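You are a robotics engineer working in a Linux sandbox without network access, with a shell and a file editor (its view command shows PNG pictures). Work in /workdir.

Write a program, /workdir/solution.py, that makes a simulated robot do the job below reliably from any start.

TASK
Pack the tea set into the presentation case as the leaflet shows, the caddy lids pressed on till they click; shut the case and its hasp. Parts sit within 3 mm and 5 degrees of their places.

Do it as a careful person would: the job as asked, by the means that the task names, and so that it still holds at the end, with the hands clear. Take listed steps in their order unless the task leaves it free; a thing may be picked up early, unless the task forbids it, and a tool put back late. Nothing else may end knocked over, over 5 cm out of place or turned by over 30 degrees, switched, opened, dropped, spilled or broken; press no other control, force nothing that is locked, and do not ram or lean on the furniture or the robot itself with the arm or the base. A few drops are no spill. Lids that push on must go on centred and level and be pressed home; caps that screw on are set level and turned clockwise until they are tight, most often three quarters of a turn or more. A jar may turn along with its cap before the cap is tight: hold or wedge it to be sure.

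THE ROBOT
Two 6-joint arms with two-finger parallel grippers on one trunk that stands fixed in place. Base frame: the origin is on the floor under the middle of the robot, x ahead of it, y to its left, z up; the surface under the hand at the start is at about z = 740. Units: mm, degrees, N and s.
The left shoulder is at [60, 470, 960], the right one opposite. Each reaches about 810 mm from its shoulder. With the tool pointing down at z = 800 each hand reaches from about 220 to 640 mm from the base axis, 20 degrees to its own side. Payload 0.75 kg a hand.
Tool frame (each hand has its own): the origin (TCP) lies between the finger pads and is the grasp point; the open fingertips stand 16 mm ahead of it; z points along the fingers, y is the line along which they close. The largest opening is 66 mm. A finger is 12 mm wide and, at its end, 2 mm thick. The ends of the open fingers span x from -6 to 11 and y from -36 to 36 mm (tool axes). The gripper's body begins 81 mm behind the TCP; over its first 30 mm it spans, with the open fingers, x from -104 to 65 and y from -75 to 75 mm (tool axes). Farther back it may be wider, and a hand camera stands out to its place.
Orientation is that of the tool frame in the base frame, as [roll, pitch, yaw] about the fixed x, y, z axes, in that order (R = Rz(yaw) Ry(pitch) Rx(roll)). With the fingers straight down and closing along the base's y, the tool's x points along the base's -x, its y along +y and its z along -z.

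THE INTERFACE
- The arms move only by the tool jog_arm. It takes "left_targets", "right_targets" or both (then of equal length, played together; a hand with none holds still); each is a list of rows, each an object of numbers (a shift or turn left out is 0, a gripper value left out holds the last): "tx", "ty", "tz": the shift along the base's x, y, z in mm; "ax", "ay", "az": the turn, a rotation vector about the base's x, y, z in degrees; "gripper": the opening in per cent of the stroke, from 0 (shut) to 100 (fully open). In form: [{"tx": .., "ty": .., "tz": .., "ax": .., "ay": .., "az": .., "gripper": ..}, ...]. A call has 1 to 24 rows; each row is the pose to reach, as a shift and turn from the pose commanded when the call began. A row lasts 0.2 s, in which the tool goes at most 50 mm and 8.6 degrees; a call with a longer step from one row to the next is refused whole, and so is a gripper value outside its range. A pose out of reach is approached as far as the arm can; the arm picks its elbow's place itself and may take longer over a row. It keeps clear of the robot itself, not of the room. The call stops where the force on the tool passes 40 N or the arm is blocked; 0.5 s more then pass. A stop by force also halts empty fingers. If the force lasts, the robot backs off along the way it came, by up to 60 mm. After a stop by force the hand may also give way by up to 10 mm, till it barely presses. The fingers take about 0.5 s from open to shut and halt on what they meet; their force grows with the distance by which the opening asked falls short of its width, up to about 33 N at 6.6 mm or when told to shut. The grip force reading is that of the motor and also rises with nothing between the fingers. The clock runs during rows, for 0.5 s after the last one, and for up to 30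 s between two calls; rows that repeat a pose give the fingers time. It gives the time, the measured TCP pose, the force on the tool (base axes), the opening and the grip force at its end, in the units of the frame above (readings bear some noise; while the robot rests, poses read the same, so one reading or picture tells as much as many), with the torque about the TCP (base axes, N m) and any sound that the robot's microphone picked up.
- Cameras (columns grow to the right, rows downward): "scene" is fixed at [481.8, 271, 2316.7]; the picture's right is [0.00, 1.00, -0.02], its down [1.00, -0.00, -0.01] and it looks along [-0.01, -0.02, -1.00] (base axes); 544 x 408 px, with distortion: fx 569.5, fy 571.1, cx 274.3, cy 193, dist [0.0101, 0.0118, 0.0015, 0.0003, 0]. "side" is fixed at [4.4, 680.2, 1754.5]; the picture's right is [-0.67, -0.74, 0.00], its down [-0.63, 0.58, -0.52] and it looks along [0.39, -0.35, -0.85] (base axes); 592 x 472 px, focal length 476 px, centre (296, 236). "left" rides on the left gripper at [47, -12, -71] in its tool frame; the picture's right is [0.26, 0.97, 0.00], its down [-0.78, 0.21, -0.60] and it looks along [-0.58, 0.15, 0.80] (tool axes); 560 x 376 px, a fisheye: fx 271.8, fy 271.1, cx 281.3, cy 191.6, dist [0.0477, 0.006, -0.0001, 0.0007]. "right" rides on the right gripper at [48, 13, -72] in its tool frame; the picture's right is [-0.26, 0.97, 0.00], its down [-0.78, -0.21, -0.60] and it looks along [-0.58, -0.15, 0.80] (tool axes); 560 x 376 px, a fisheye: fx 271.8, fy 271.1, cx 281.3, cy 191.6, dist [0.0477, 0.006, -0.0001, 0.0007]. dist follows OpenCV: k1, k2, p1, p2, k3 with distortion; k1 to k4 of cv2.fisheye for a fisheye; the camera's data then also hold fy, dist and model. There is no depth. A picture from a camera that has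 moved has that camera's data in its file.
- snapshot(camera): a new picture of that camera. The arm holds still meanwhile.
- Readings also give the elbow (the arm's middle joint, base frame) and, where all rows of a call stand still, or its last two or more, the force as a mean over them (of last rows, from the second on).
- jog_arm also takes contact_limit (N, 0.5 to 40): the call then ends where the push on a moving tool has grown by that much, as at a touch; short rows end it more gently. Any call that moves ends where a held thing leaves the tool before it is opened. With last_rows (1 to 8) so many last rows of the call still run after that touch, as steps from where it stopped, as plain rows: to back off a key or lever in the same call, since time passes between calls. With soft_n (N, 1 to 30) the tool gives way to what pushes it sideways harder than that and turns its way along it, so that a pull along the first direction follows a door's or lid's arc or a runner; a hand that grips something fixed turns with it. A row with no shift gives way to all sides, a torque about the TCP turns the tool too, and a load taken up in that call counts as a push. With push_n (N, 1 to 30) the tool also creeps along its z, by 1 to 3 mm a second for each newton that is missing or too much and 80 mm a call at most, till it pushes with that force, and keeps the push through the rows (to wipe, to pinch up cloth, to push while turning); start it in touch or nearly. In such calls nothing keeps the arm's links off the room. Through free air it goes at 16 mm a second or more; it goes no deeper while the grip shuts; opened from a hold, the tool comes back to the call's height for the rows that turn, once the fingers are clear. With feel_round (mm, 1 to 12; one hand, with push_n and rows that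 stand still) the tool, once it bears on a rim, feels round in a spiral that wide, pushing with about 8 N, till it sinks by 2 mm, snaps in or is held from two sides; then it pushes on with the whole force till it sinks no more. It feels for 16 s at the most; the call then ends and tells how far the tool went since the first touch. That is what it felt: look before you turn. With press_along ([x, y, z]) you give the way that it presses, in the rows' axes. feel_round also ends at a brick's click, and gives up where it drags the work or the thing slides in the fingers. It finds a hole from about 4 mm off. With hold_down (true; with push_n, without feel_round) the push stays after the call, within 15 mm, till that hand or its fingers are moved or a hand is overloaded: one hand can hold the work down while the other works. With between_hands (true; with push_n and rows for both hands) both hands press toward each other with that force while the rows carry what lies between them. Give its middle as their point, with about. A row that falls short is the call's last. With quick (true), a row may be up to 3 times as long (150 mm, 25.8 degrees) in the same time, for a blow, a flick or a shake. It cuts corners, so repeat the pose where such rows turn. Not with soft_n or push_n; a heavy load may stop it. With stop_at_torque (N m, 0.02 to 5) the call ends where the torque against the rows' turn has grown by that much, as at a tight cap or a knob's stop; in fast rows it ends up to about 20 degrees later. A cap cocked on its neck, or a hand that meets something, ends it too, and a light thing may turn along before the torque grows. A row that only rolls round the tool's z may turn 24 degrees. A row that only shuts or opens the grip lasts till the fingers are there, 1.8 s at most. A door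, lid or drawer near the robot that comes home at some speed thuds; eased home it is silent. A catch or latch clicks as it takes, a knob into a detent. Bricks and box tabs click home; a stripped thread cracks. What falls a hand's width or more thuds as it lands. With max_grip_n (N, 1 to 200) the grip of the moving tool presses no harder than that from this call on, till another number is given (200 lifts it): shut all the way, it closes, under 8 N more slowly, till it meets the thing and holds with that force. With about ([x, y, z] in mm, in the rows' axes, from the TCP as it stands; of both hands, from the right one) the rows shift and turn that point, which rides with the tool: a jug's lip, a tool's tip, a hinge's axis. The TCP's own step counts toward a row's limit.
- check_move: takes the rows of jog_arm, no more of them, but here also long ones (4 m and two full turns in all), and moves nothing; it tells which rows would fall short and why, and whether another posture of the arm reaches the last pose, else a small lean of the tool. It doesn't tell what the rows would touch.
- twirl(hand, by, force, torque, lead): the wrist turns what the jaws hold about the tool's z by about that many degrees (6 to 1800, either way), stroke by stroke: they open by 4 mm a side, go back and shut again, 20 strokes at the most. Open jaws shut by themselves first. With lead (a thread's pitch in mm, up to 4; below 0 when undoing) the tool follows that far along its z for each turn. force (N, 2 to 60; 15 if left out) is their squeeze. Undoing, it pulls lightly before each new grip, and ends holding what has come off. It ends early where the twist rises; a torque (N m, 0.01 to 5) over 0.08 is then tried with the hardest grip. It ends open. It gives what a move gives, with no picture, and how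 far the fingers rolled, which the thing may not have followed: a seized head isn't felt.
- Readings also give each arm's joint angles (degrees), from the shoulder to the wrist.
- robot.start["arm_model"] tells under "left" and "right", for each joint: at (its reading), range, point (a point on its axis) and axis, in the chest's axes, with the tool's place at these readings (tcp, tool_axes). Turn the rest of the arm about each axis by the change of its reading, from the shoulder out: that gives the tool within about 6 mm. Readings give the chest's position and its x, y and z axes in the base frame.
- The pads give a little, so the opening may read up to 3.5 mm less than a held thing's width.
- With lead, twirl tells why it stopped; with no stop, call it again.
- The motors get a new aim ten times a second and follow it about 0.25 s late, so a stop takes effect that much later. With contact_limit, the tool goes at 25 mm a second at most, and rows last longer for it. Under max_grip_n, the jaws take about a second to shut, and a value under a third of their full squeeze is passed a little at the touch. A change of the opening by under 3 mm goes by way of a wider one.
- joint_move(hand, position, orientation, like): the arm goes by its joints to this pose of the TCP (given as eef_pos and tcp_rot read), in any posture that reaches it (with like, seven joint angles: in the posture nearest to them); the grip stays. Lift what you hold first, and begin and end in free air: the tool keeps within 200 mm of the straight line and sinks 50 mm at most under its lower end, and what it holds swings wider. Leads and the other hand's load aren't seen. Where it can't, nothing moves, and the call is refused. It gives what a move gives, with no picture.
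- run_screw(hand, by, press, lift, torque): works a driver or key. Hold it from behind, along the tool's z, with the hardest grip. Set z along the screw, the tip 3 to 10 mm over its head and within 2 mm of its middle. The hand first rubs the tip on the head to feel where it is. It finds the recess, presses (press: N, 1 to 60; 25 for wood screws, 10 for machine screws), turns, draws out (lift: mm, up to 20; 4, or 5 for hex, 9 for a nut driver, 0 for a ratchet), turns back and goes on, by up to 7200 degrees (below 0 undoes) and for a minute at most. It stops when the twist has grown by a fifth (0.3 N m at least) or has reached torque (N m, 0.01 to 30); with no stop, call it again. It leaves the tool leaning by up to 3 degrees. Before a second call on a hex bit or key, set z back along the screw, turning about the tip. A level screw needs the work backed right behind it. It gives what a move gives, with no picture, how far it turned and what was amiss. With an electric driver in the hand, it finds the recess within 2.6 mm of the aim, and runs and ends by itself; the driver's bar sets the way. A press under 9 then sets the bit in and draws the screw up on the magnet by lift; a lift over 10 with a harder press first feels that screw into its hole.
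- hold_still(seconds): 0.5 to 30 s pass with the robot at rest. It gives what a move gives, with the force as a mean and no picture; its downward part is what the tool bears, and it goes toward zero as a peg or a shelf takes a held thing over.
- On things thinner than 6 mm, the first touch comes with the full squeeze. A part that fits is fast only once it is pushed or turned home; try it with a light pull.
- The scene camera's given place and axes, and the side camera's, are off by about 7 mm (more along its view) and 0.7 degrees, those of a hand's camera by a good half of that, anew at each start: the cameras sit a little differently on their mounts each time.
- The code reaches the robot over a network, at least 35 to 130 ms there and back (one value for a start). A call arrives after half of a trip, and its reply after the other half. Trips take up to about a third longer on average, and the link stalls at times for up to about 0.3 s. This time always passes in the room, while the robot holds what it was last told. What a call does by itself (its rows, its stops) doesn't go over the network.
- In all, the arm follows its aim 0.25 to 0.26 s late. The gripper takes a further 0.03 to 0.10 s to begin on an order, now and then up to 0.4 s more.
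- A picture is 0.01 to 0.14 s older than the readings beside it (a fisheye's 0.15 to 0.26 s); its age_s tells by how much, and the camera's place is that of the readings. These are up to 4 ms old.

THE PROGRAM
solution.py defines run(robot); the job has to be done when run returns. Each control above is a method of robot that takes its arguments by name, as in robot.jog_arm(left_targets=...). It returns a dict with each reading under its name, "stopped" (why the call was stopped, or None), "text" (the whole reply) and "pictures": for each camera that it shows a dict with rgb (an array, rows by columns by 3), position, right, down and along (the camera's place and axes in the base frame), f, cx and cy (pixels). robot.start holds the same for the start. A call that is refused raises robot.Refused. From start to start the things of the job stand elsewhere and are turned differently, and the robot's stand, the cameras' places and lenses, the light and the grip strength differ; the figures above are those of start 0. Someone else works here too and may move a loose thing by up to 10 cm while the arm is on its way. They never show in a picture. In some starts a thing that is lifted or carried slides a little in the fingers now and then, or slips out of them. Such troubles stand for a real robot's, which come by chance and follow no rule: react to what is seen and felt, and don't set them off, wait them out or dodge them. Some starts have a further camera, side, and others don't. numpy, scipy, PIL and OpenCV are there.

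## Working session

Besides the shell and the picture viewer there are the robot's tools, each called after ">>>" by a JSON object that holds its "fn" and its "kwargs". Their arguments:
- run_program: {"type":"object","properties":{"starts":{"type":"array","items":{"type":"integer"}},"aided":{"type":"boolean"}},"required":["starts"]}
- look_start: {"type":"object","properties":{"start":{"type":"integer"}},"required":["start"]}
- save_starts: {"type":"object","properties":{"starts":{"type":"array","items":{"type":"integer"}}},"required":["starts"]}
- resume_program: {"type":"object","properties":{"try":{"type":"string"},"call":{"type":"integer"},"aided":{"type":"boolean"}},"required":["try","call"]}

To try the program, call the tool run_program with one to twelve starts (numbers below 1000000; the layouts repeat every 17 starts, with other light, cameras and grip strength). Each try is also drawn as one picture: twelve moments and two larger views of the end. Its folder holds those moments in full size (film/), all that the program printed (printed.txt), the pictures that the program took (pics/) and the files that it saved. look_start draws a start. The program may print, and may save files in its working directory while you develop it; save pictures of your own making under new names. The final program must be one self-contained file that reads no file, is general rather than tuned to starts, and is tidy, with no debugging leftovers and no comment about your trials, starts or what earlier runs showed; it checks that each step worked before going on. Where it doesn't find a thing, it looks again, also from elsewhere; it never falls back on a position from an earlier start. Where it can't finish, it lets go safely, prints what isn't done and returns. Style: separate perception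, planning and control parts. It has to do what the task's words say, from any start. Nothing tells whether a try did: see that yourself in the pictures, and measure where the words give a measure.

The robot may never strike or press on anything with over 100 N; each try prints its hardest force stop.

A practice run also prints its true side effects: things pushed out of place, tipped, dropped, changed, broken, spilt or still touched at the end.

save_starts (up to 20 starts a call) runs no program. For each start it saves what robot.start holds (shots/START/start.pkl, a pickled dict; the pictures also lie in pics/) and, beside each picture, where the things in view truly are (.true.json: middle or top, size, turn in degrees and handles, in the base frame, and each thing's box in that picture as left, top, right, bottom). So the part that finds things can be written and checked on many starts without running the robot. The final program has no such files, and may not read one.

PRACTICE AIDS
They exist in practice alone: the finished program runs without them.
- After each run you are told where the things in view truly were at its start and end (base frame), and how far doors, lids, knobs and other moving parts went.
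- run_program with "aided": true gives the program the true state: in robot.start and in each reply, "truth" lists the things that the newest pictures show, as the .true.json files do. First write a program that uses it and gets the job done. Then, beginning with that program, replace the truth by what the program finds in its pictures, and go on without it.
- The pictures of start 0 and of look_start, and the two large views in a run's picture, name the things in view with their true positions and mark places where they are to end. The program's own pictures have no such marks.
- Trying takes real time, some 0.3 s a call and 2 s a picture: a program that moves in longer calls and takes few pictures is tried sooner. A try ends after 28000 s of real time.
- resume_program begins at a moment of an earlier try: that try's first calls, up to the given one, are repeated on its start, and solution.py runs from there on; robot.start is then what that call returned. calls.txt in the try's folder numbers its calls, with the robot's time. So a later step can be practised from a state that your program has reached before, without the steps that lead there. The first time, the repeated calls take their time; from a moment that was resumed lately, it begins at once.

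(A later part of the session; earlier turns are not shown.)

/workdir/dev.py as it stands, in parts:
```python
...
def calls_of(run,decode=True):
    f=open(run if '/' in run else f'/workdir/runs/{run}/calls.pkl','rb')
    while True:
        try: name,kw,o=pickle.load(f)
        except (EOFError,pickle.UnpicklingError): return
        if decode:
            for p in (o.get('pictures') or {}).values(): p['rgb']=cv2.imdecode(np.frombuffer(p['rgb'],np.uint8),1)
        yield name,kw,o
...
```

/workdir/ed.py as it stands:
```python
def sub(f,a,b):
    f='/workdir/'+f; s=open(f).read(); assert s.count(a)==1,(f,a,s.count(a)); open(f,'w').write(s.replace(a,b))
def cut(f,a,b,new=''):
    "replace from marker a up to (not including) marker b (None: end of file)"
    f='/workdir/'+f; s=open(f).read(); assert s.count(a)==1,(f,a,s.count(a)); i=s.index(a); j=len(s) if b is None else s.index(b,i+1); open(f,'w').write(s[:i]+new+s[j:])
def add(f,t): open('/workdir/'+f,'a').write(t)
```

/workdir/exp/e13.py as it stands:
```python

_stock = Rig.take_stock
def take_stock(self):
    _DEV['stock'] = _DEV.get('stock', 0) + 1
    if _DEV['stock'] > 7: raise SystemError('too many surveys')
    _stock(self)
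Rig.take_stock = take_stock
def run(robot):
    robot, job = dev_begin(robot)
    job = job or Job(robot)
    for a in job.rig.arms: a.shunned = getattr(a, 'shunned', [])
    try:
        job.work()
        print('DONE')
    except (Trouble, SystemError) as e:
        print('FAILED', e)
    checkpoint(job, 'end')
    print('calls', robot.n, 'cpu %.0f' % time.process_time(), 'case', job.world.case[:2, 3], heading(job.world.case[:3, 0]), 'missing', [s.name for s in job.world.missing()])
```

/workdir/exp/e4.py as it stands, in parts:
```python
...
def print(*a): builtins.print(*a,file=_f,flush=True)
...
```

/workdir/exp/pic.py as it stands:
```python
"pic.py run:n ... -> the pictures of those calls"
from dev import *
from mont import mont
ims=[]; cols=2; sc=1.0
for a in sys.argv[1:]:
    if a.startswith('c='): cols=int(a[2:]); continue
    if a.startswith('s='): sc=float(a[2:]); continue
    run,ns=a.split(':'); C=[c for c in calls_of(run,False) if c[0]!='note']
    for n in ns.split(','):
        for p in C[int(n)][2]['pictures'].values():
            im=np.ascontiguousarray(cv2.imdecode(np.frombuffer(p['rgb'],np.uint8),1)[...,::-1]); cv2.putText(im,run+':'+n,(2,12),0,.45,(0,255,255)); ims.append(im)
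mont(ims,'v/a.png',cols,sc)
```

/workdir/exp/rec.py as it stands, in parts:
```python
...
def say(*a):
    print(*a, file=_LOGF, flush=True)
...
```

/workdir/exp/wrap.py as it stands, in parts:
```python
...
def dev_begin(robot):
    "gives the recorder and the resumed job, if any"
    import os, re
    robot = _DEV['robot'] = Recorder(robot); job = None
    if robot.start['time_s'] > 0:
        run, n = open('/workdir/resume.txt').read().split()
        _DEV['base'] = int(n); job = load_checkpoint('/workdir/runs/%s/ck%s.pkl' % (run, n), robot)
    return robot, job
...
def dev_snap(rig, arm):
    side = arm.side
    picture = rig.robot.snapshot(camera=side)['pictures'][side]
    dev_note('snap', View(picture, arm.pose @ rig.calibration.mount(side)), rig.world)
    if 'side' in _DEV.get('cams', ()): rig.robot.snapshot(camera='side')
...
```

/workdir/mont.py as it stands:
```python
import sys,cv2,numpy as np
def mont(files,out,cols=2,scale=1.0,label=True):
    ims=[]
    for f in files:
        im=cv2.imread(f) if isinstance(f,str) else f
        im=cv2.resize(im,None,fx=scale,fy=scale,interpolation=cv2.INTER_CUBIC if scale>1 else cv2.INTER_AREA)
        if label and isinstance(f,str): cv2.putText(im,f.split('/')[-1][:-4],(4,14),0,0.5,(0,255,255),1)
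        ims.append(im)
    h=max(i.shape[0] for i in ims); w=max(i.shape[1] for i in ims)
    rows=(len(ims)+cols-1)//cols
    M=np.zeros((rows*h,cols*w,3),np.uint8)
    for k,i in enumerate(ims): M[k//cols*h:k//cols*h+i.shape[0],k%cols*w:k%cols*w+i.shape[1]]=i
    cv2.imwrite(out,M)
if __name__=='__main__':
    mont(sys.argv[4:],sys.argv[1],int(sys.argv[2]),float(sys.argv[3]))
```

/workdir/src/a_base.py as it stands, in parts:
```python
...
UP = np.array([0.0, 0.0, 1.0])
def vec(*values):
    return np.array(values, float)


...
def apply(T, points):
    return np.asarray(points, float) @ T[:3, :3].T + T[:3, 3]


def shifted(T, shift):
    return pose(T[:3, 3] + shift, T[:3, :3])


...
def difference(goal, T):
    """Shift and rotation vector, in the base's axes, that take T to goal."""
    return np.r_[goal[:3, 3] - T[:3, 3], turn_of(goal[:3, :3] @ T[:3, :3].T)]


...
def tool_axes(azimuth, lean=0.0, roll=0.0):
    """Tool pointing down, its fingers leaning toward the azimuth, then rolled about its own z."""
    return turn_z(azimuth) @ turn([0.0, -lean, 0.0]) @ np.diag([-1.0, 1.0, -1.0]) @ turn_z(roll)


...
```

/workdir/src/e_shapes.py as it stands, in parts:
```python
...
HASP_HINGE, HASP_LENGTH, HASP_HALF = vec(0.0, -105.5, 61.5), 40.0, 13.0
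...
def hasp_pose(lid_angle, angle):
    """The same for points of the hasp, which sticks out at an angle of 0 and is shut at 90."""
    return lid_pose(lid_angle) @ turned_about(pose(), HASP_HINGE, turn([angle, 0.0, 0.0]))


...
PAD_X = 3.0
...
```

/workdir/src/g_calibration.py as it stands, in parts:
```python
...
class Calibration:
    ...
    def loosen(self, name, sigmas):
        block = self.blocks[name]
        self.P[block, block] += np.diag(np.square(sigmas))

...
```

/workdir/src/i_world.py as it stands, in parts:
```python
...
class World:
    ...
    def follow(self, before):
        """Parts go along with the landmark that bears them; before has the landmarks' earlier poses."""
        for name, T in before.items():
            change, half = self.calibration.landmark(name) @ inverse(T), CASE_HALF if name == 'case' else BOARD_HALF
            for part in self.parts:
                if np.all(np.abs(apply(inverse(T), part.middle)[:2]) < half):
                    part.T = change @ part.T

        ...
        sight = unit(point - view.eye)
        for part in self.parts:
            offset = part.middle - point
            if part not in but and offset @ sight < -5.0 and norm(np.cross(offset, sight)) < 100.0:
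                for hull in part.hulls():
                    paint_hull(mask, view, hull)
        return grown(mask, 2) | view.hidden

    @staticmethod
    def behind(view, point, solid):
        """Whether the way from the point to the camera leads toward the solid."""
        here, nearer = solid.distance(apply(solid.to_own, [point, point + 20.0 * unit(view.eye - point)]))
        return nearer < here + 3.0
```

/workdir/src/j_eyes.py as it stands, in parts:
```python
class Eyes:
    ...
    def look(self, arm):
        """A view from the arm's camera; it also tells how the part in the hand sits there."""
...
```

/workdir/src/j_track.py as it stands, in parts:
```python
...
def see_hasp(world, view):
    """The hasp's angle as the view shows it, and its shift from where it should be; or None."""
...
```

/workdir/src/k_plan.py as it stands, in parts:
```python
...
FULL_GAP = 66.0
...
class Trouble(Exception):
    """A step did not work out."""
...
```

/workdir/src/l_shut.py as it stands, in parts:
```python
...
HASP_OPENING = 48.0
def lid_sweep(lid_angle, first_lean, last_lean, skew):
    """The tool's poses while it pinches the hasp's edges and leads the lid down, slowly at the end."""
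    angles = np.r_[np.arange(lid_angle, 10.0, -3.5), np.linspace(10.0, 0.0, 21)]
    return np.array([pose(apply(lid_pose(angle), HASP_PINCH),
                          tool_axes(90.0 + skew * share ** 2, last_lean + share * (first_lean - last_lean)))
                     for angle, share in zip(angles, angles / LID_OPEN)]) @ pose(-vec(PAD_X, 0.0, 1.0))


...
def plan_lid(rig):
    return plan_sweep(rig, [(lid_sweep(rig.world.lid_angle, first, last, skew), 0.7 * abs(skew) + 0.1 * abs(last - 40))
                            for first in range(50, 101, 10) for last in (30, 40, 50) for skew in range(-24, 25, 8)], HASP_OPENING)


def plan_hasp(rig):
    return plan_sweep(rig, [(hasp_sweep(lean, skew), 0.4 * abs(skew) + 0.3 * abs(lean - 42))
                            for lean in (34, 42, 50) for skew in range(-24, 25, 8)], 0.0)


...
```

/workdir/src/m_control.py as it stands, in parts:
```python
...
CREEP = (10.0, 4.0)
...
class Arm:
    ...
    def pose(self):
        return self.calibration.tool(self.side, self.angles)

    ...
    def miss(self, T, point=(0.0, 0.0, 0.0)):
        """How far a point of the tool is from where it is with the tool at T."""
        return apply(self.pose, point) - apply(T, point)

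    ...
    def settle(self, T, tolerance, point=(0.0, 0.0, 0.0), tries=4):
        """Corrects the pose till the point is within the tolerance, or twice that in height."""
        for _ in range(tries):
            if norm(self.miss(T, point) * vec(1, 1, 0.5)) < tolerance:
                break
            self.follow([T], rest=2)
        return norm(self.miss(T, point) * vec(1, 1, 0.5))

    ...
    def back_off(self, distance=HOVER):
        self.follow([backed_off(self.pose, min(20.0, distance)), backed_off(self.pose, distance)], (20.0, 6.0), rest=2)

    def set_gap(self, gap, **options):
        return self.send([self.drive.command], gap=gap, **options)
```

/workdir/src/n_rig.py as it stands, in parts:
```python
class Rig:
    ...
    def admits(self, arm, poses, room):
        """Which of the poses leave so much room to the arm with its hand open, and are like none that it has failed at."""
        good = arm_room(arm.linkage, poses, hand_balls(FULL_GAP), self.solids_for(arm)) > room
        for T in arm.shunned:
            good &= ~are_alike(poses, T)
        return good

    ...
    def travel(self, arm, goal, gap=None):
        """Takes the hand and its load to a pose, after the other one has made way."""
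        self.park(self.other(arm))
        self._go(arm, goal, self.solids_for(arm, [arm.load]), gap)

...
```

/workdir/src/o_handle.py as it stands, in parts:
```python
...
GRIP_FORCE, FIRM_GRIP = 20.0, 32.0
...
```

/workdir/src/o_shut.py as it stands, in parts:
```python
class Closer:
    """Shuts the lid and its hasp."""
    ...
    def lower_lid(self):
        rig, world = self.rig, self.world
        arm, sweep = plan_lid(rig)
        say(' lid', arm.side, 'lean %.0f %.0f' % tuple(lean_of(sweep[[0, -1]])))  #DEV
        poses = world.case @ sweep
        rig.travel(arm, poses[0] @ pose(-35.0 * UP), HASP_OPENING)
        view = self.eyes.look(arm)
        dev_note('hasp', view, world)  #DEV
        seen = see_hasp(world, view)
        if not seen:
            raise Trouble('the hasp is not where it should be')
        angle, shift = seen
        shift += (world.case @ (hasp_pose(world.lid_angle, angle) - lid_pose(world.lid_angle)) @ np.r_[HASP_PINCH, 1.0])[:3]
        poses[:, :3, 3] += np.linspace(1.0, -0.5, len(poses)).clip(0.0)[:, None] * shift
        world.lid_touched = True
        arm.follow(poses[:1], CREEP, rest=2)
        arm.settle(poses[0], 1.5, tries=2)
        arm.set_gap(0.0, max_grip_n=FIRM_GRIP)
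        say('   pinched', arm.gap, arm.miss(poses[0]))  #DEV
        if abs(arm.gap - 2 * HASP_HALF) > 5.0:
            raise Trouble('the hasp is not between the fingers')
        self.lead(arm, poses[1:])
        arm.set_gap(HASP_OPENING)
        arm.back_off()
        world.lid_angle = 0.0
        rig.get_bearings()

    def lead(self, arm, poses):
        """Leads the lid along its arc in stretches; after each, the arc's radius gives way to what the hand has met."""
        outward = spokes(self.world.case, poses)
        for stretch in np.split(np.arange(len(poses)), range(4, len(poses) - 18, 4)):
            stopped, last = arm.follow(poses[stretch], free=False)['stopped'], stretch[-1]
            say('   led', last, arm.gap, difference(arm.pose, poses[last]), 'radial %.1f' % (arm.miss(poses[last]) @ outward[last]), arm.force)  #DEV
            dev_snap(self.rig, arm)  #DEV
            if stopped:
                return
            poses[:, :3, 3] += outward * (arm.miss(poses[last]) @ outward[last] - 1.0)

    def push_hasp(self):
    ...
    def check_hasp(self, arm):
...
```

```bash
cd /workdir; ./lg 027_start1 | grep -v "snap #"; ./py exp/pic.py c=3 s=0.7 027_start1:$(grep -o "snap #[0-9]*\|hasp #[0-9]*" runs/027_start1/log.txt | tr -dc '0-9\n' | tail -n +3| paste -sd,)
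```

```text
== checkpoint 482 shutting the lid t 871.0 cpu 1
 lid left lean 80 40
   hasp #3 {} 
   hasp (0.9148370687286455, (14, array([ 0.4, -2.2, -0.9])))
   pinched 23.0 [ 0.7  0.4 -0.5]
   led 3 23.0 [ 0.7  0.4 -1.7 -0.2  0.2  0. ] radial -1.8 [ 11.4 -15.5  -1.2]
   led 7 22.6 [ 1.4  0.3 -1.1 -0.1  0.3 -0.2] radial -1.4 [  9.4 -14.1  -2.8]
   led 11 22.5 [ 1.2 -0.1 -0.6  0.   0.2 -0.2] radial -1.1 [  7.8 -13.1  -2.3]
   led 15 22.5 [ 1.6  0.1 -0.7  0.1  0.2  0.1] radial -1.6 [  6.6 -14.1  -4.3]
   led 19 22.4 [ 1.3 -0.  -1.2 -0.1  0.1  0.2] radial -1.8 [ 0.6 -3.1  1. ]
   call 16 jog_arm {'stopped': 'stopped in row 5 (left hand): the held thing left the tool; the commanded pose is now the measured one', 'heard': 'thud'}
   led 23 0.3 [-2.4 -1.9  0.  -0.1 -0.1 -0.2] radial 2.3 [0.  0.1 0.1]
   case seen [(71240, 0.0), (17048, 45.0), (-4904, 60.0), (-32496, 75.0), (-24216, 88.0), (-20800, 100.0)]
== checkpoint 503 shutting the hasp t 900.4 cpu 6
 hasp left lean 42
   hasp #23 {'c': '53/58', 'l': '12/14', 'r': '6/7'} 
   hasp (0.916618037586219, (2, array([-0.7, -0.3, -0.3])))
   pushed [-4.6 -3.  -1.1  0.   0.3 -0.5] [-6.4  8.8  4.1]
   hasp #29 {'c': '54/57', 'l': '12/14', 'r': '5/6'} 
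   hasp (0.9526531272511278, (86, array([-0. , -0.6, -0. ])))
== checkpoint 511 clearing the hands t 924.1 cpu 7
== checkpoint 512 end t 928.3 cpu 7
```

View /workdir/v/a.png

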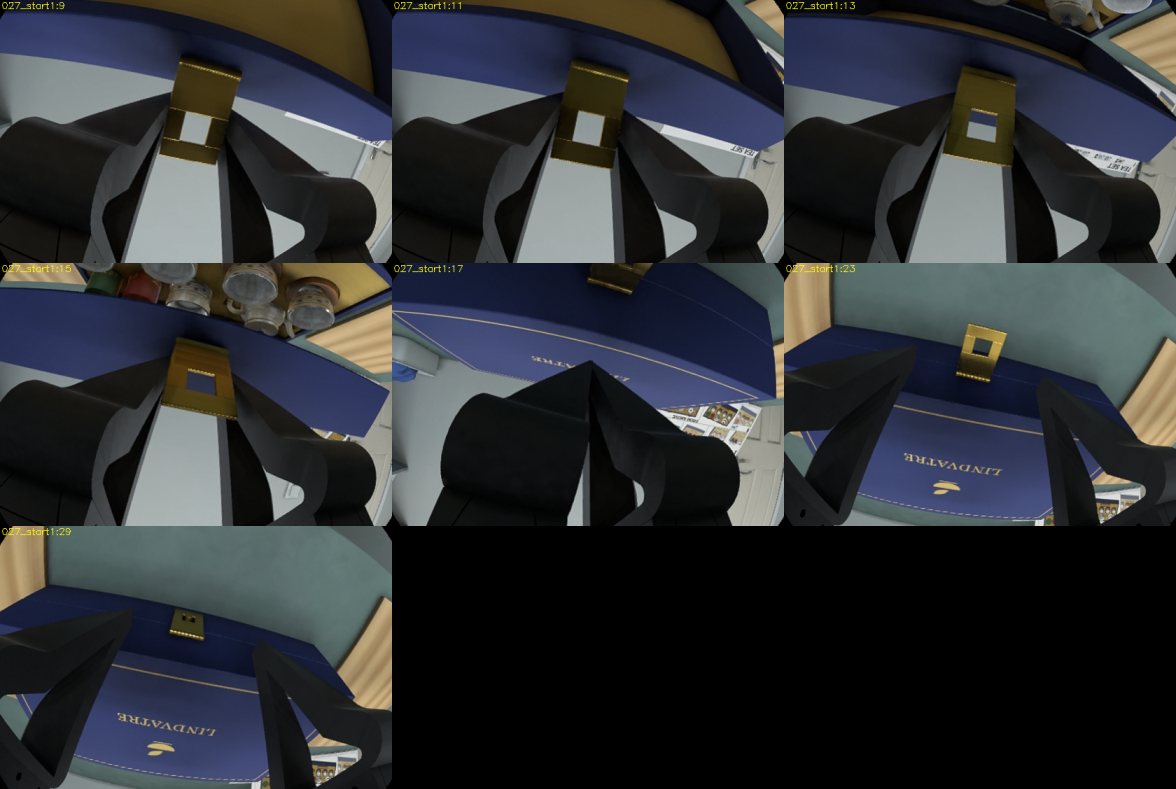

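```bash
cd /workdir; for r in 025_start1 025_start9; do grep "   grip" runs/$r/log.txt | awk '{printf "%.1f ", $(NF-2)-$NF}'; echo; done; sed -n 128,156p src/e_shapes.py; cat > exp/e20.py <<'E'

def lower_lid(self):
    rig, world = self.rig, self.world
    arm, sweep = plan_lid(rig)
    poses = world.case @ sweep
    rig.travel(arm, poses[0] @ pose(-35.0 * UP), HASP_OPENING)
    view = self.eyes.look(arm)
    angle, shift = see_hasp(world, view)
    H = world.case @ hasp_pose(world.lid_angle, angle)
    for along in (33, 26, 19, 12):
      for depth in (9, 1, -8):
        T = pose(apply(H, HASP_HINGE - vec(0, along, 0)) + shift, poses[0][:3, :3]) @ pose(-vec(PAD_X, 0, depth))
        arm.follow([T], CREEP, rest=2)
        arm.settle(T, 1.0, tries=2)
        r = arm.set_gap(0.0, max_grip_n=GRIP_FORCE)
        say('  ', along, depth, arm.gap, r[arm.side + '_finger_force'], arm.miss(T))
        arm.set_gap(40.0)
    dev_snap(rig, arm)
def run(robot):
    robot, job = dev_begin(robot)
    for a in job.rig.arms: a.shunned = []
    lower_lid(Closer(job.rig))
E
./build exp/rec.py exp/wrap.py exp/e20.py
```

```text
-1.8 -2.4 -48.5 -0.1 -1.9 -1.1 -0.7 -1.2 -1.5 -1.3 -1.3 -1.6 -1.1 -0.8 -1.3 -0.9 -2.6 -0.9 -2.7 -2.7 -2.1 -1.6 -1.2 -2.7 -1.1 
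-0.1 -0.7 -1.3 -0.7 -1.1 -1.1 -1.0 -1.3 -1.2 -0.9 -1.0 -0.9 -0.4 -2.1 -1.0 -1.2 -1.2 -1.8 -2.2 -1.0 -1.6 -1.2 
                              (16.0, 34.0, -24.0), (20.0, 42.0, -36.0), (20.0, 60.0, -70.0),
                              (0.0, 60.0, -110.0), (-40.0, 0.0, -110.0), (-30.0, 2.0, -62.0), FINGER_FAR_ROOT])

# Sections of a finger (z, least and most x, inner and outer y), and boxes of the hand's body.
FINGER_SECTIONS = np.array([(16, -1.2, 8.6, 0, 2.4), (8, -4.5, 10, 0.3, 5), (0, -7.5, 11, 0.5, 8), (-10, -12, 13.5, 1, 12),
                            (-21, -17.5, 16, 2, 16), (-33, -24, 19, 3, 20), (-46, -31, 22, 4, 25), (-64, -23, 17, 4, 25)])
HAND_BOXES = [((-22, -77, -97), (18, 77, -74), 7), ((-120, -24, -138), (-66, 24, -95), 2),
              ((18, -25, -90), (60, 25, -70), 2), ((-45, -25, -135), (12, 25, -97), 1)]
HAND_BOUNDS = (-125, -80, -240), (65, 80, 20)
PAD_X = 3.0


def on_finger(points, sign, gap):
    return points * vec(1, sign, 1) + vec(0, sign * gap / 2, 0)


def finger_outline(gap):
    pieces = []
    for sign in (1, -1):
        for a, b, begin, end, outward, count in (
                (FINGER_FAR_TIP, FINGER_FAR_ROOT, 0.08, 0.9, (-1, -sign, 0), 24),
                (FINGER_FAR_TIP, FINGER_NEAR_TIP, 0.15, 0.85, (0, -sign, 1), 8),
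                (FINGER_OUTER_TIP, FINGER_OUTER_ROOT, 0.06, 1.2, (1, sign, 0), 20)):
            a, b = on_finger(a, sign, gap), on_finger(b, sign, gap)
            pieces.append(Edges.line(a + begin * (b - a), a + end * (b - a), outward, BRIGHTER, count))
    return Edges.join(pieces)


def hand_balls(gap):
3445 solution.py
```

>>> {"fn": "resume_program", "kwargs": {"try": "025_start1", "call": 482, "aided": true}}

```text
start 1: the program ran to its end; ended at 936 s after 49 calls; force stops 0; side effects: case lid is still touched; picture: runs/028_start1/film.png
truly, at the start (base frame, mm): presentation case middle [555.0, 80.0, 762.0], turned -13.0 degrees; teapot middle [444.0, 445.0, 773.0], turned -3.0 degrees; infuser middle [291.0, 316.0, 764.0], turned 53.0 degrees; teapot lid middle [568.0, 570.0, 752.0], turned 3.0 degrees; pitcher middle [555.0, 394.0, 773.0], turned 172.0 degrees; tea sieve middle [466.0, 360.0, 757.0], turned -124.0 degrees; red caddy middle [581.0, 461.0, 777.0], turned 5.0 degrees; green caddy middle [390.0, 310.0, 777.0], turned 172.0 degrees; bamboo saucer middle [280.0, -289.0, 752.0], turned -88.0 degrees; flowered cup middle [463.0, -98.0, 760.0], turned 158.0 degrees; bamboo saucer middle [429.0, -257.0, 755.0], turned 161.0 degrees; flowered cup middle [615.0, -284.0, 765.0], turned -9.0 degrees; bamboo saucer middle [309.0, 145.0, 747.0], turned -135.0 degrees; flowered cup middle [711.0, -183.0, 757.0], turned -163.0 degrees; bamboo saucer middle [383.0, -342.0, 755.0], turned -178.0 degrees; flowered cup middle [407.0, -441.0, 757.0], turned 106.0 degrees
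truly, at the end (base frame, mm): presentation case middle [475.0, 36.0, 762.0], turned -90.0 degrees; teapot middle [531.0, 126.0, 774.0], turned -90.0 degrees; teapot lid middle [532.0, 125.0, 808.0], turned 177.0 degrees; pitcher middle [531.0, 24.0, 777.0], turned 114.0 degrees; tea sieve middle [531.0, 25.0, 801.0], turned -107.0 degrees; red caddy middle [532.0, -36.0, 781.0], turned -35.0 degrees; green caddy middle [532.0, -89.0, 781.0], turned 8.0 degrees; bamboo saucer middle [453.0, -3.0, 779.0], turned 140.0 degrees; flowered cup middle [457.0, 146.0, 793.0], turned 9.0 degrees; bamboo saucer middle [453.0, 72.0, 779.0], turned 141.0 degrees; flowered cup middle [454.0, -1.0, 793.0], turned 29.0 degrees; bamboo saucer middle [455.0, 146.0, 779.0], turned -113.0 degrees; flowered cup middle [453.0, 73.0, 793.0], turned -166.0 degrees; bamboo saucer middle [453.0, -75.0, 779.0], turned -162.0 degrees; flowered cup middle [453.0, -75.0, 793.0], turned 151.0 degrees; bamboo scoop middle [404.0, 37.0, 782.0], turned 90.0 degrees
```

```bash
cd /workdir; ./lg 028_start1
```

```text
   hasp (0.9121169407272066, (14, array([ 0.4, -2.2, -1.1])))
   33 9 25.6 19.0 [ 0.3 -0.4  0.4]
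   33 1 22.7 19.1 [ 0.8 -0.2  2.5]
   33 -8 20.8 19.8 [ 0.5 -0.1 -0.1]
   26 9 25.6 19.9 [-0.5  0.1 -1.1]
   26 1 22.9 18.9 [0.2 0.  0.8]
   26 -8 21.0 19.3 [ 0.8 -0.1  0.8]
   19 9 25.7 20.4 [-0.8  0.1 -0.1]
   19 1 22.6 19.9 [ 0.5 -0.1 -1.7]
   19 -8 21.0 19.5 [ 0.5 -0.1 -0.8]
   12 9 25.7 19.2 [ 0.1 -0.2  0.6]
   12 1 22.3 17.5 [ 1.2 -0.5  0.5]
   12 -8 21.2 19.4 [ 0.3 -0.2 -0.3]
   snap #49 {} 
```

```bash
cd /workdir; cat > /tmp/e.py <<'E'
from ed import *
sub('src/l_shut.py','@ pose(-vec(PAD_X, 0.0, 1.0))','@ pose(-vec(PAD_X, 0.0, 7.5))')
cut('src/o_shut.py','''        poses[:, :3, 3] += np.linspace''','''        arm.set_gap(HASP_OPENING)''','''        world.lid_touched = True
        shift += self.pinch(arm, shifted(poses[0], shift))
        poses[:, :3, 3] += np.linspace(1.0, -0.5, len(poses)).clip(0.0)[:, None] * shift
        self.lead(arm, poses[1:])
''')
sub('src/o_shut.py','''    def lead(self, arm, poses):''','''    @staticmethod
    def pinch(arm, T):
        """Pinches the hasp, ever less deep, till it lies on the pads and not in the hollow behind them; gives the shift."""
        for depth in np.arange(4.0, -11.0, -3.5):
            goal = T @ pose(depth * UP)
            arm.follow([goal], CREEP, rest=2)
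            arm.settle(goal, 1.5, tries=2)
            arm.set_gap(0.0, max_grip_n=FIRM_GRIP)
            say('   pinched', depth, arm.gap, arm.miss(goal))  #DEV
            if abs(arm.gap - 2 * HASP_HALF) < 1.3:
                return arm.miss(T) @ T[:3, 2] * T[:3, 2]
            if arm.gap < HASP_HALF:
                break
            arm.set_gap(2 * HASP_HALF + 10.0)
        raise Trouble('the hasp is not between the fingers')

    def lead(self, arm, poses):''')
sub('src/o_shut.py','@ outward[last] - 1.0)','@ outward[last] - 0.5)')
E
./py /tmp/e.py; sed -n 8,30p src/o_shut.py; ./build exp/rec.py exp/wrap.py exp/e13.py
```

```text
    def lower_lid(self):
        rig, world = self.rig, self.world
        arm, sweep = plan_lid(rig)
        say(' lid', arm.side, 'lean %.0f %.0f' % tuple(lean_of(sweep[[0, -1]])))  #DEV
        poses = world.case @ sweep
        rig.travel(arm, poses[0] @ pose(-35.0 * UP), HASP_OPENING)
        view = self.eyes.look(arm)
        dev_note('hasp', view, world)  #DEV
        seen = see_hasp(world, view)
        if not seen:
            raise Trouble('the hasp is not where it should be')
        angle, shift = seen
        shift += (world.case @ (hasp_pose(world.lid_angle, angle) - lid_pose(world.lid_angle)) @ np.r_[HASP_PINCH, 1.0])[:3]
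        world.lid_touched = True
        shift += self.pinch(arm, shifted(poses[0], shift))
        poses[:, :3, 3] += np.linspace(1.0, -0.5, len(poses)).clip(0.0)[:, None] * shift
        self.lead(arm, poses[1:])
        arm.set_gap(HASP_OPENING)
        arm.back_off()
        world.lid_angle = 0.0
        rig.get_bearings()

3452 solution.py
```

>>> {"fn": "resume_program", "kwargs": {"try": "025_start1", "call": 482, "aided": true}}

```text
start 1: the program ran to its end; ended at 936 s after 35 calls; force stops 0; side effects: none; picture: runs/029_start1/film.png
truly, at the start (base frame, mm): presentation case middle [555.0, 80.0, 762.0], turned -13.0 degrees; teapot middle [444.0, 445.0, 773.0], turned -3.0 degrees; infuser middle [291.0, 316.0, 764.0], turned 53.0 degrees; teapot lid middle [568.0, 570.0, 752.0], turned 3.0 degrees; pitcher middle [555.0, 394.0, 773.0], turned 172.0 degrees; tea sieve middle [466.0, 360.0, 757.0], turned -124.0 degrees; red caddy middle [581.0, 461.0, 777.0], turned 5.0 degrees; green caddy middle [390.0, 310.0, 777.0], turned 172.0 degrees; bamboo saucer middle [280.0, -289.0, 752.0], turned -88.0 degrees; flowered cup middle [463.0, -98.0, 760.0], turned 158.0 degrees; bamboo saucer middle [429.0, -257.0, 755.0], turned 161.0 degrees; flowered cup middle [615.0, -284.0, 765.0], turned -9.0 degrees; bamboo saucer middle [309.0, 145.0, 747.0], turned -135.0 degrees; flowered cup middle [711.0, -183.0, 757.0], turned -163.0 degrees; bamboo saucer middle [383.0, -342.0, 755.0], turned -178.0 degrees; flowered cup middle [407.0, -441.0, 757.0], turned 106.0 degrees
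truly, at the end (base frame, mm): presentation case middle [475.0, 36.0, 762.0], turned -90.0 degrees; teapot middle [531.0, 127.0, 774.0], turned -90.0 degrees; teapot lid middle [531.0, 125.0, 808.0], turned 177.0 degrees; pitcher middle [531.0, 24.0, 777.0], turned 114.0 degrees; tea sieve middle [531.0, 25.0, 801.0], turned -107.0 degrees; red caddy middle [532.0, -36.0, 781.0], turned -35.0 degrees; green caddy middle [532.0, -88.0, 781.0], turned 8.0 degrees; bamboo saucer middle [453.0, -3.0, 779.0], turned 140.0 degrees; flowered cup middle [456.0, 146.0, 793.0], turned 9.0 degrees; bamboo saucer middle [453.0, 73.0, 779.0], turned 141.0 degrees; flowered cup middle [454.0, -1.0, 793.0], turned 29.0 degrees; bamboo saucer middle [455.0, 147.0, 779.0], turned -113.0 degrees; flowered cup middle [453.0, 74.0, 793.0], turned -166.0 degrees; bamboo saucer middle [454.0, -75.0, 779.0], turned -162.0 degrees; flowered cup middle [454.0, -75.0, 793.0], turned 151.0 degrees; bamboo scoop middle [404.0, 37.0, 782.0], turned 90.0 degrees
DONE
calls 35 cpu 6 case [480.7  33.2] -89.63305093943009 missing []
```

```bash
cd /workdir; ./lg 029_start1 | grep -v "snap #"; ./py exp/pic.py c=3 s=0.7 029_start1:$(grep -o "snap #[0-9]*\|hasp #[0-9]*" runs/029_start1/log.txt | tr -dc '0-9\n' | tail -n +2| paste -sd,)
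```

```text
== checkpoint 482 shutting the lid t 871.0 cpu 1
 lid left lean 80 40
   hasp #3 {} 
   hasp (0.9130233402068134, (14, array([ 0.4, -2.2, -1.1])))
   pinched 4.0 23.8 [ 0.1 -0.   1. ]
   pinched 0.5 25.4 [0.2 0.5 0.1]
   led 3 25.4 [ 2.1  0.4 -1.1 -0.1 -0.2 -0. ] radial -1.2 [ 12.1 -17.   -2.2]
   led 7 25.4 [ 1.2  0.3 -1.8 -0.   0.  -0.1] radial -2.0 [  9.2 -15.1  -3.2]
   led 11 25.4 [ 2.1  0.1 -0.1 -0.   0.  -0.2] radial -1.1 [  9.2 -12.9  -3.2]
   led 15 25.5 [ 1.5  0.2 -0.7 -0.1 -0.1 -0.2] radial -1.5 [  6.  -14.3  -4. ]
   led 19 25.4 [ 0.4 -0.1 -1.5 -0.   0.1  0.1] radial -1.1 [ 0.3 -3.4  1.7]
   led 23 25.4 [ 1.1  0.   1.2 -0.3 -0.2  0.2] radial -0.6 [ 2.3 -3.   1.1]
   led 45 25.4 [ 0.6 -0.6  5.3 -0.1 -0.6 -0.1] radial -0.0 [-6.1  9.8  8.9]
   case seen [(71136, 0.0), (17392, 45.0), (-5512, 60.0), (-32536, 75.0), (-24112, 88.0), (-20816, 100.0)]
== checkpoint 508 shutting the hasp t 908.7 cpu 5
 hasp left lean 42
   hasp #28 {'c': '52/57', 'l': '13/14', 'r': '6/7'} 
   hasp (0.9038772681236483, (8, array([-1.1, -0.3, -0.5])))
   pushed [-4.5 -2.1 -1.2  0.   0.3 -0.8] [-7.6 11.1  4.7]
   hasp #34 {'c': '54/57', 'l': '12/14', 'r': '5/6'} 
   hasp (0.9518575627447657, (86, array([-0.1, -0.5, -0.1])))
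== checkpoint 516 clearing the hands t 931.4 cpu 6
== checkpoint 517 end t 935.5 cpu 6
```

View /workdir/v/a.png

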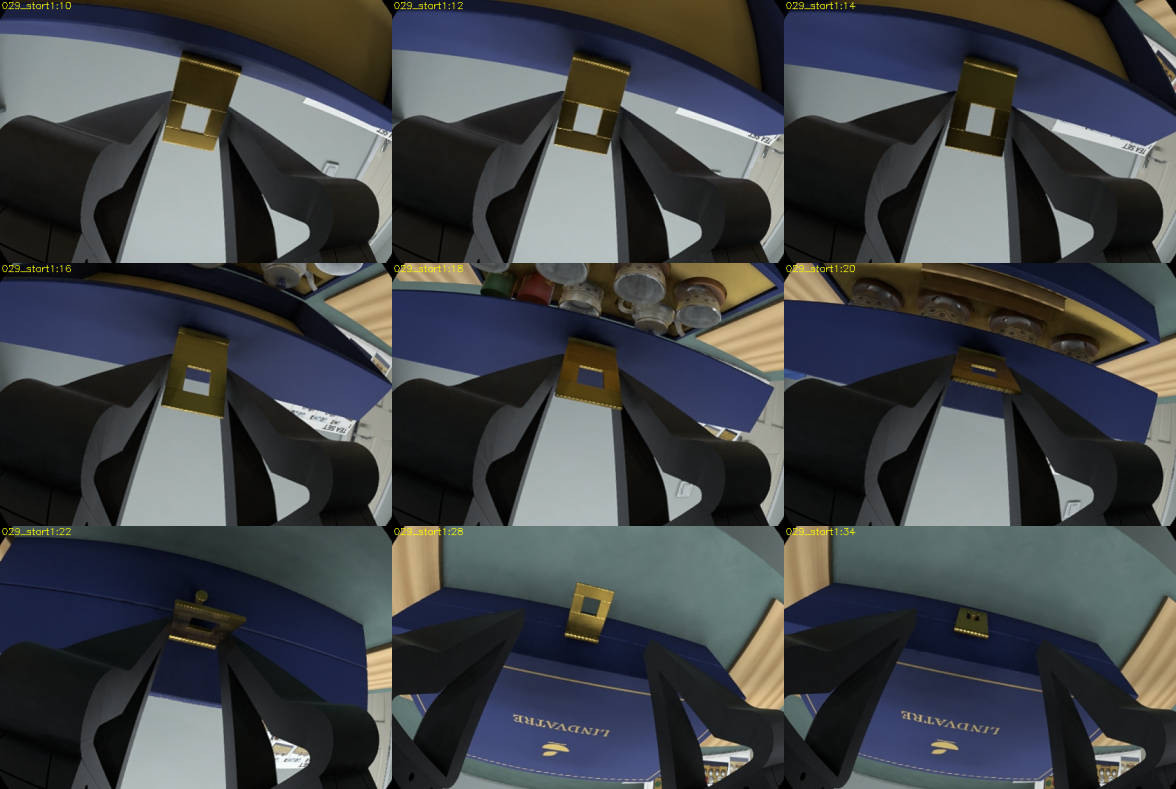

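```bash
cd /workdir; cat > exp/t9.py <<'E'
from dev import *
C=[c for c in calls_of(sys.argv[1],False) if c[0]!='note']
for i in map(int,sys.argv[2:]):
    o=C[i][2]; print(i,[t for t in o.get('truth') or [] if 'case' in t['name'] or 'hasp' in t['name']], o['text'][-300:] if C[i][0]=='jog_arm' else '')
E
./py exp/t9.py 029_start1 28 30 34 | cut -c1-900; cat runs/029_start1/printed.txt; ls runs/029_start1/pics | tail -5; python3 - <<'E'
import cv2,glob
f=sorted(glob.glob('/workdir/runs/029_start1/pics/*left.png'))[-1]; im=cv2.imread(f); cv2.imwrite('/workdir/v/a.png',cv2.resize(im[80:200,200:340],None,fx=6,fy=6,interpolation=cv2.INTER_CUBIC))
E
```

```text
28 [{'name': 'presentation case', 'centre': [475.0, 36.0, 762.0], 'size': [326.0, 213.0, 45.0], 'yaw': -90.0, 'tilt': 0, 'foot_top_z': [740.0, 785.0]}] 
30 [{'name': 'presentation case', 'centre': [475.0, 36.0, 762.0], 'size': [326.0, 213.0, 45.0], 'yaw': -90.0, 'tilt': 0, 'foot_top_z': [740.0, 785.0]}] inger_gap: 66.2
right_finger_force: 0.0
right_joint angles: [11.2, -12.5, 0.0, 123.6, 1.5, 69.2, -4.5]
right_elbow: [53.2, -468.5, 1267.5]
left joints allow a turn about the tool's z of: [280.0, -60.0]
chest position: [-0.1, 0.0, 959.9]
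chest axes: [[1.0, 0.0, 0.0], [0.0, 1.0, 0.0], [0.0, 0.0, 1.0]]
34 [{'name': 'presentation case', 'centre': [475.0, 36.0, 762.0], 'size': [326.0, 213.0, 45.0], 'yaw': -90.0, 'tilt': 0, 'foot_top_z': [740.0, 785.0]}] 
DONE
calls 35 cpu 6 case [480.7  33.2] -89.63305093943009 missing []
557_scene.png
559_left.json
559_left.png
565_left.json
565_left.png
```

View /workdir/v/a.png

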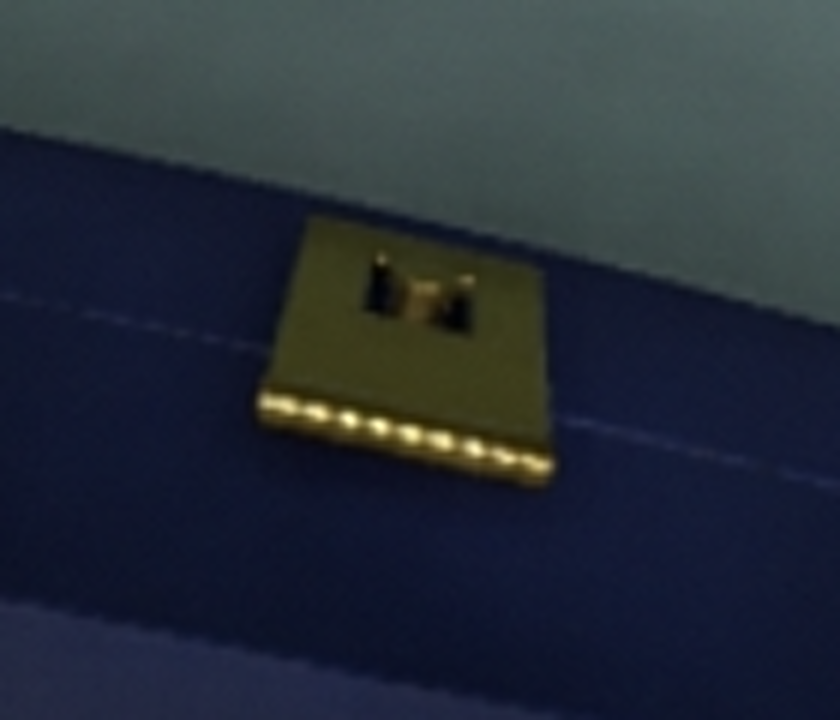

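```bash
cd /workdir; sed -n 8,20p src/e_shapes.py; cat > exp/e20.py <<'E'

def run(robot):
    robot, job = dev_begin(robot)
    for a in job.rig.arms: a.shunned = []
    c = Closer(job.rig); rig, world = job.rig, job.world
    c.lower_lid(); c.push_hasp()
    arm, sweep = plan_hasp(rig)
    def side():
        for az in (-75, -60, -45):
            T = world.case @ pose([-45.0, -128.0, 40.0], tool_axes(90.0 + az, 50)) 
            if rig.admits(arm, T[None], 3.0)[0]:
                rig.travel(arm, T, FULL_GAP); dev_snap(rig, arm); return
        say('no side view')
    side()
    for beyond in (10.0,):
        rig.travel(arm, world.case @ sweep[-8] @ pose(-35.0 * UP), 0.0)
        arm.follow(world.case @ np.vstack([sweep[-8:], [shifted(sweep[-1], vec(0.0, beyond, 0.0))]]), CREEP, free=False, rest=3)
        say('   pushed', difference(arm.pose, world.case @ sweep[-1]), arm.force)
        dev_snap(rig, arm)
        arm.back_off()
        world.calibration.loosen('case', (3.0, 3.0, 1.0))
        c.check_hasp(arm)
    side()
E
./build exp/rec.py exp/wrap.py exp/e20.py
```

```text
# The case's frame lies on the table under its middle: x from the teapot to the caddies, y toward the hinge.
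CASE_HALF, CASE_INNER, CASE_TOP, INSERT_TOP = vec(163.0, 103.0), vec(155.8, 95.8), 44.0, 39.8
WELLS = {'teapot': (-89.0, 51.8, 31.6, 31.0), 'pitcher': (12.2, 51.8, 27.5, 28.0),
         'red caddy': (73.2, 51.8, 22.2, 28.0), 'green caddy': (125.3, 51.8, 22.2, 28.0),
         'saucer 1': (-111.0, -25.3, 29.4, 8.0), 'saucer 2': (-37.0, -25.3, 29.4, 8.0),
         'saucer 3': (37.0, -25.3, 29.4, 8.0), 'saucer 4': (111.0, -25.3, 29.4, 8.0)}
TEAPOT_SLOT, TEAPOT_SLOT_HALF = (-149.0, -33.0), 8.3
SCOOP_SLOT_HALF, SCOOP_SLOT, SCOOP_SLOT_DEPTH = 56.4, (-92.0, -63.0), 7.5
HINGE, LID_OPEN, LID_DEPTH, LID_HOLLOW = vec(0.0, 106.0, 45.0), 100.0, 45.0, 35.0
HASP_HINGE, HASP_LENGTH, HASP_HALF = vec(0.0, -105.5, 61.5), 40.0, 13.0


3457 solution.py
```

>>> {"fn": "resume_program", "kwargs": {"try": "025_start1", "call": 482, "aided": true}}

```text
start 1: the program ran to its end; ended at 945 s after 40 calls; force stops 0; side effects: none; picture: runs/030_start1/film.png
truly, at the start (base frame, mm): presentation case middle [555.0, 80.0, 762.0], turned -13.0 degrees; teapot middle [444.0, 445.0, 773.0], turned -3.0 degrees; infuser middle [291.0, 316.0, 764.0], turned 53.0 degrees; teapot lid middle [568.0, 570.0, 752.0], turned 3.0 degrees; pitcher middle [555.0, 394.0, 773.0], turned 172.0 degrees; tea sieve middle [466.0, 360.0, 757.0], turned -124.0 degrees; red caddy middle [581.0, 461.0, 777.0], turned 5.0 degrees; green caddy middle [390.0, 310.0, 777.0], turned 172.0 degrees; bamboo saucer middle [280.0, -289.0, 752.0], turned -88.0 degrees; flowered cup middle [463.0, -98.0, 760.0], turned 158.0 degrees; bamboo saucer middle [429.0, -257.0, 755.0], turned 161.0 degrees; flowered cup middle [615.0, -284.0, 765.0], turned -9.0 degrees; bamboo saucer middle [309.0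, 145.0, 747.0], turned -135.0 degrees; flowered cup middle [711.0, -183.0, 757.0], turned -163.0 degrees; bamboo saucer middle [383.0, -342.0, 755.0], turned -178.0 degrees; flowered cup middle [407.0, -441.0, 757.0], turned 106.0 degrees
truly, at the end (base frame, mm): presentation case middle [478.0, 35.0, 762.0], turned -89.0 degrees; teapot middle [533.0, 127.0, 774.0], turned -89.0 degrees; teapot lid middle [533.0, 125.0, 808.0], turned 177.0 degrees; pitcher middle [534.0, 24.0, 777.0], turned 114.0 degrees; tea sieve middle [534.0, 25.0, 801.0], turned -106.0 degrees; red caddy middle [535.0, -36.0, 781.0], turned -35.0 degrees; green caddy middle [536.0, -89.0, 781.0], turned 8.0 degrees; bamboo saucer middle [456.0, -3.0, 779.0], turned 140.0 degrees; flowered cup middle [458.0, 145.0, 793.0], turned 10.0 degrees; bamboo saucer middle [455.0, 72.0, 779.0], turned 142.0 degrees; flowered cup middle [457.0, -2.0, 793.0], turned 30.0 degrees; bamboo saucer middle [457.0, 146.0, 779.0], turned -113.0 degrees; flowered cup middle [455.0, 73.0, 793.0], turned -166.0 degrees; bamboo saucer middle [457.0, -76.0, 779.0], turned -161.0 degrees; flowered cup middle [457.0, -76.0, 793.0], turned 152.0 degrees; bamboo scoop middle [406.0, 36.0, 782.0], turned 90.0 degrees
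```

```bash
cd /workdir; ./lg 030_start1 | tail -14; ./py exp/pic.py c=2 s=1 030_start1:$(grep -o "snap #[0-9]*\|hasp #[0-9]*" runs/030_start1/log.txt | tr -dc '0-9\n' | tail -n 4| paste -sd,)
```

```text
   snap #22 {} 
   case seen [(71400, 0.0), (17560, 45.0), (-5336, 60.0), (-32480, 75.0), (-24088, 88.0), (-20608, 100.0)]
 hasp left lean 42
   hasp #28 {'c': '52/57', 'l': '12/14', 'r': '6/7'} 
   hasp (0.9106303371429765, (6, array([-0.9, -0.3, -0.4])))
   pushed [-4.1 -2.5 -1.4  0.1  0.2 -0.8] [-7.   9.3  3.5]
   hasp #34 {'c': '54/57', 'l': '13/14', 'r': '5/6'} 
   hasp (0.9395465692356006, (86, array([ 0.1, -0.9, -0. ])))
no side view
   pushed [-1.4 -5.8 -1.5 -0.3  0.3 -1.2] [-8.4 10.4  4. ]
   snap #37 {} 
   hasp #40 {'c': '52/57', 'l': '12/14', 'r': '5/6'} 
   hasp (0.9119244500021271, (88, array([-0.2, -1.7, -0.2])))
no side view
```

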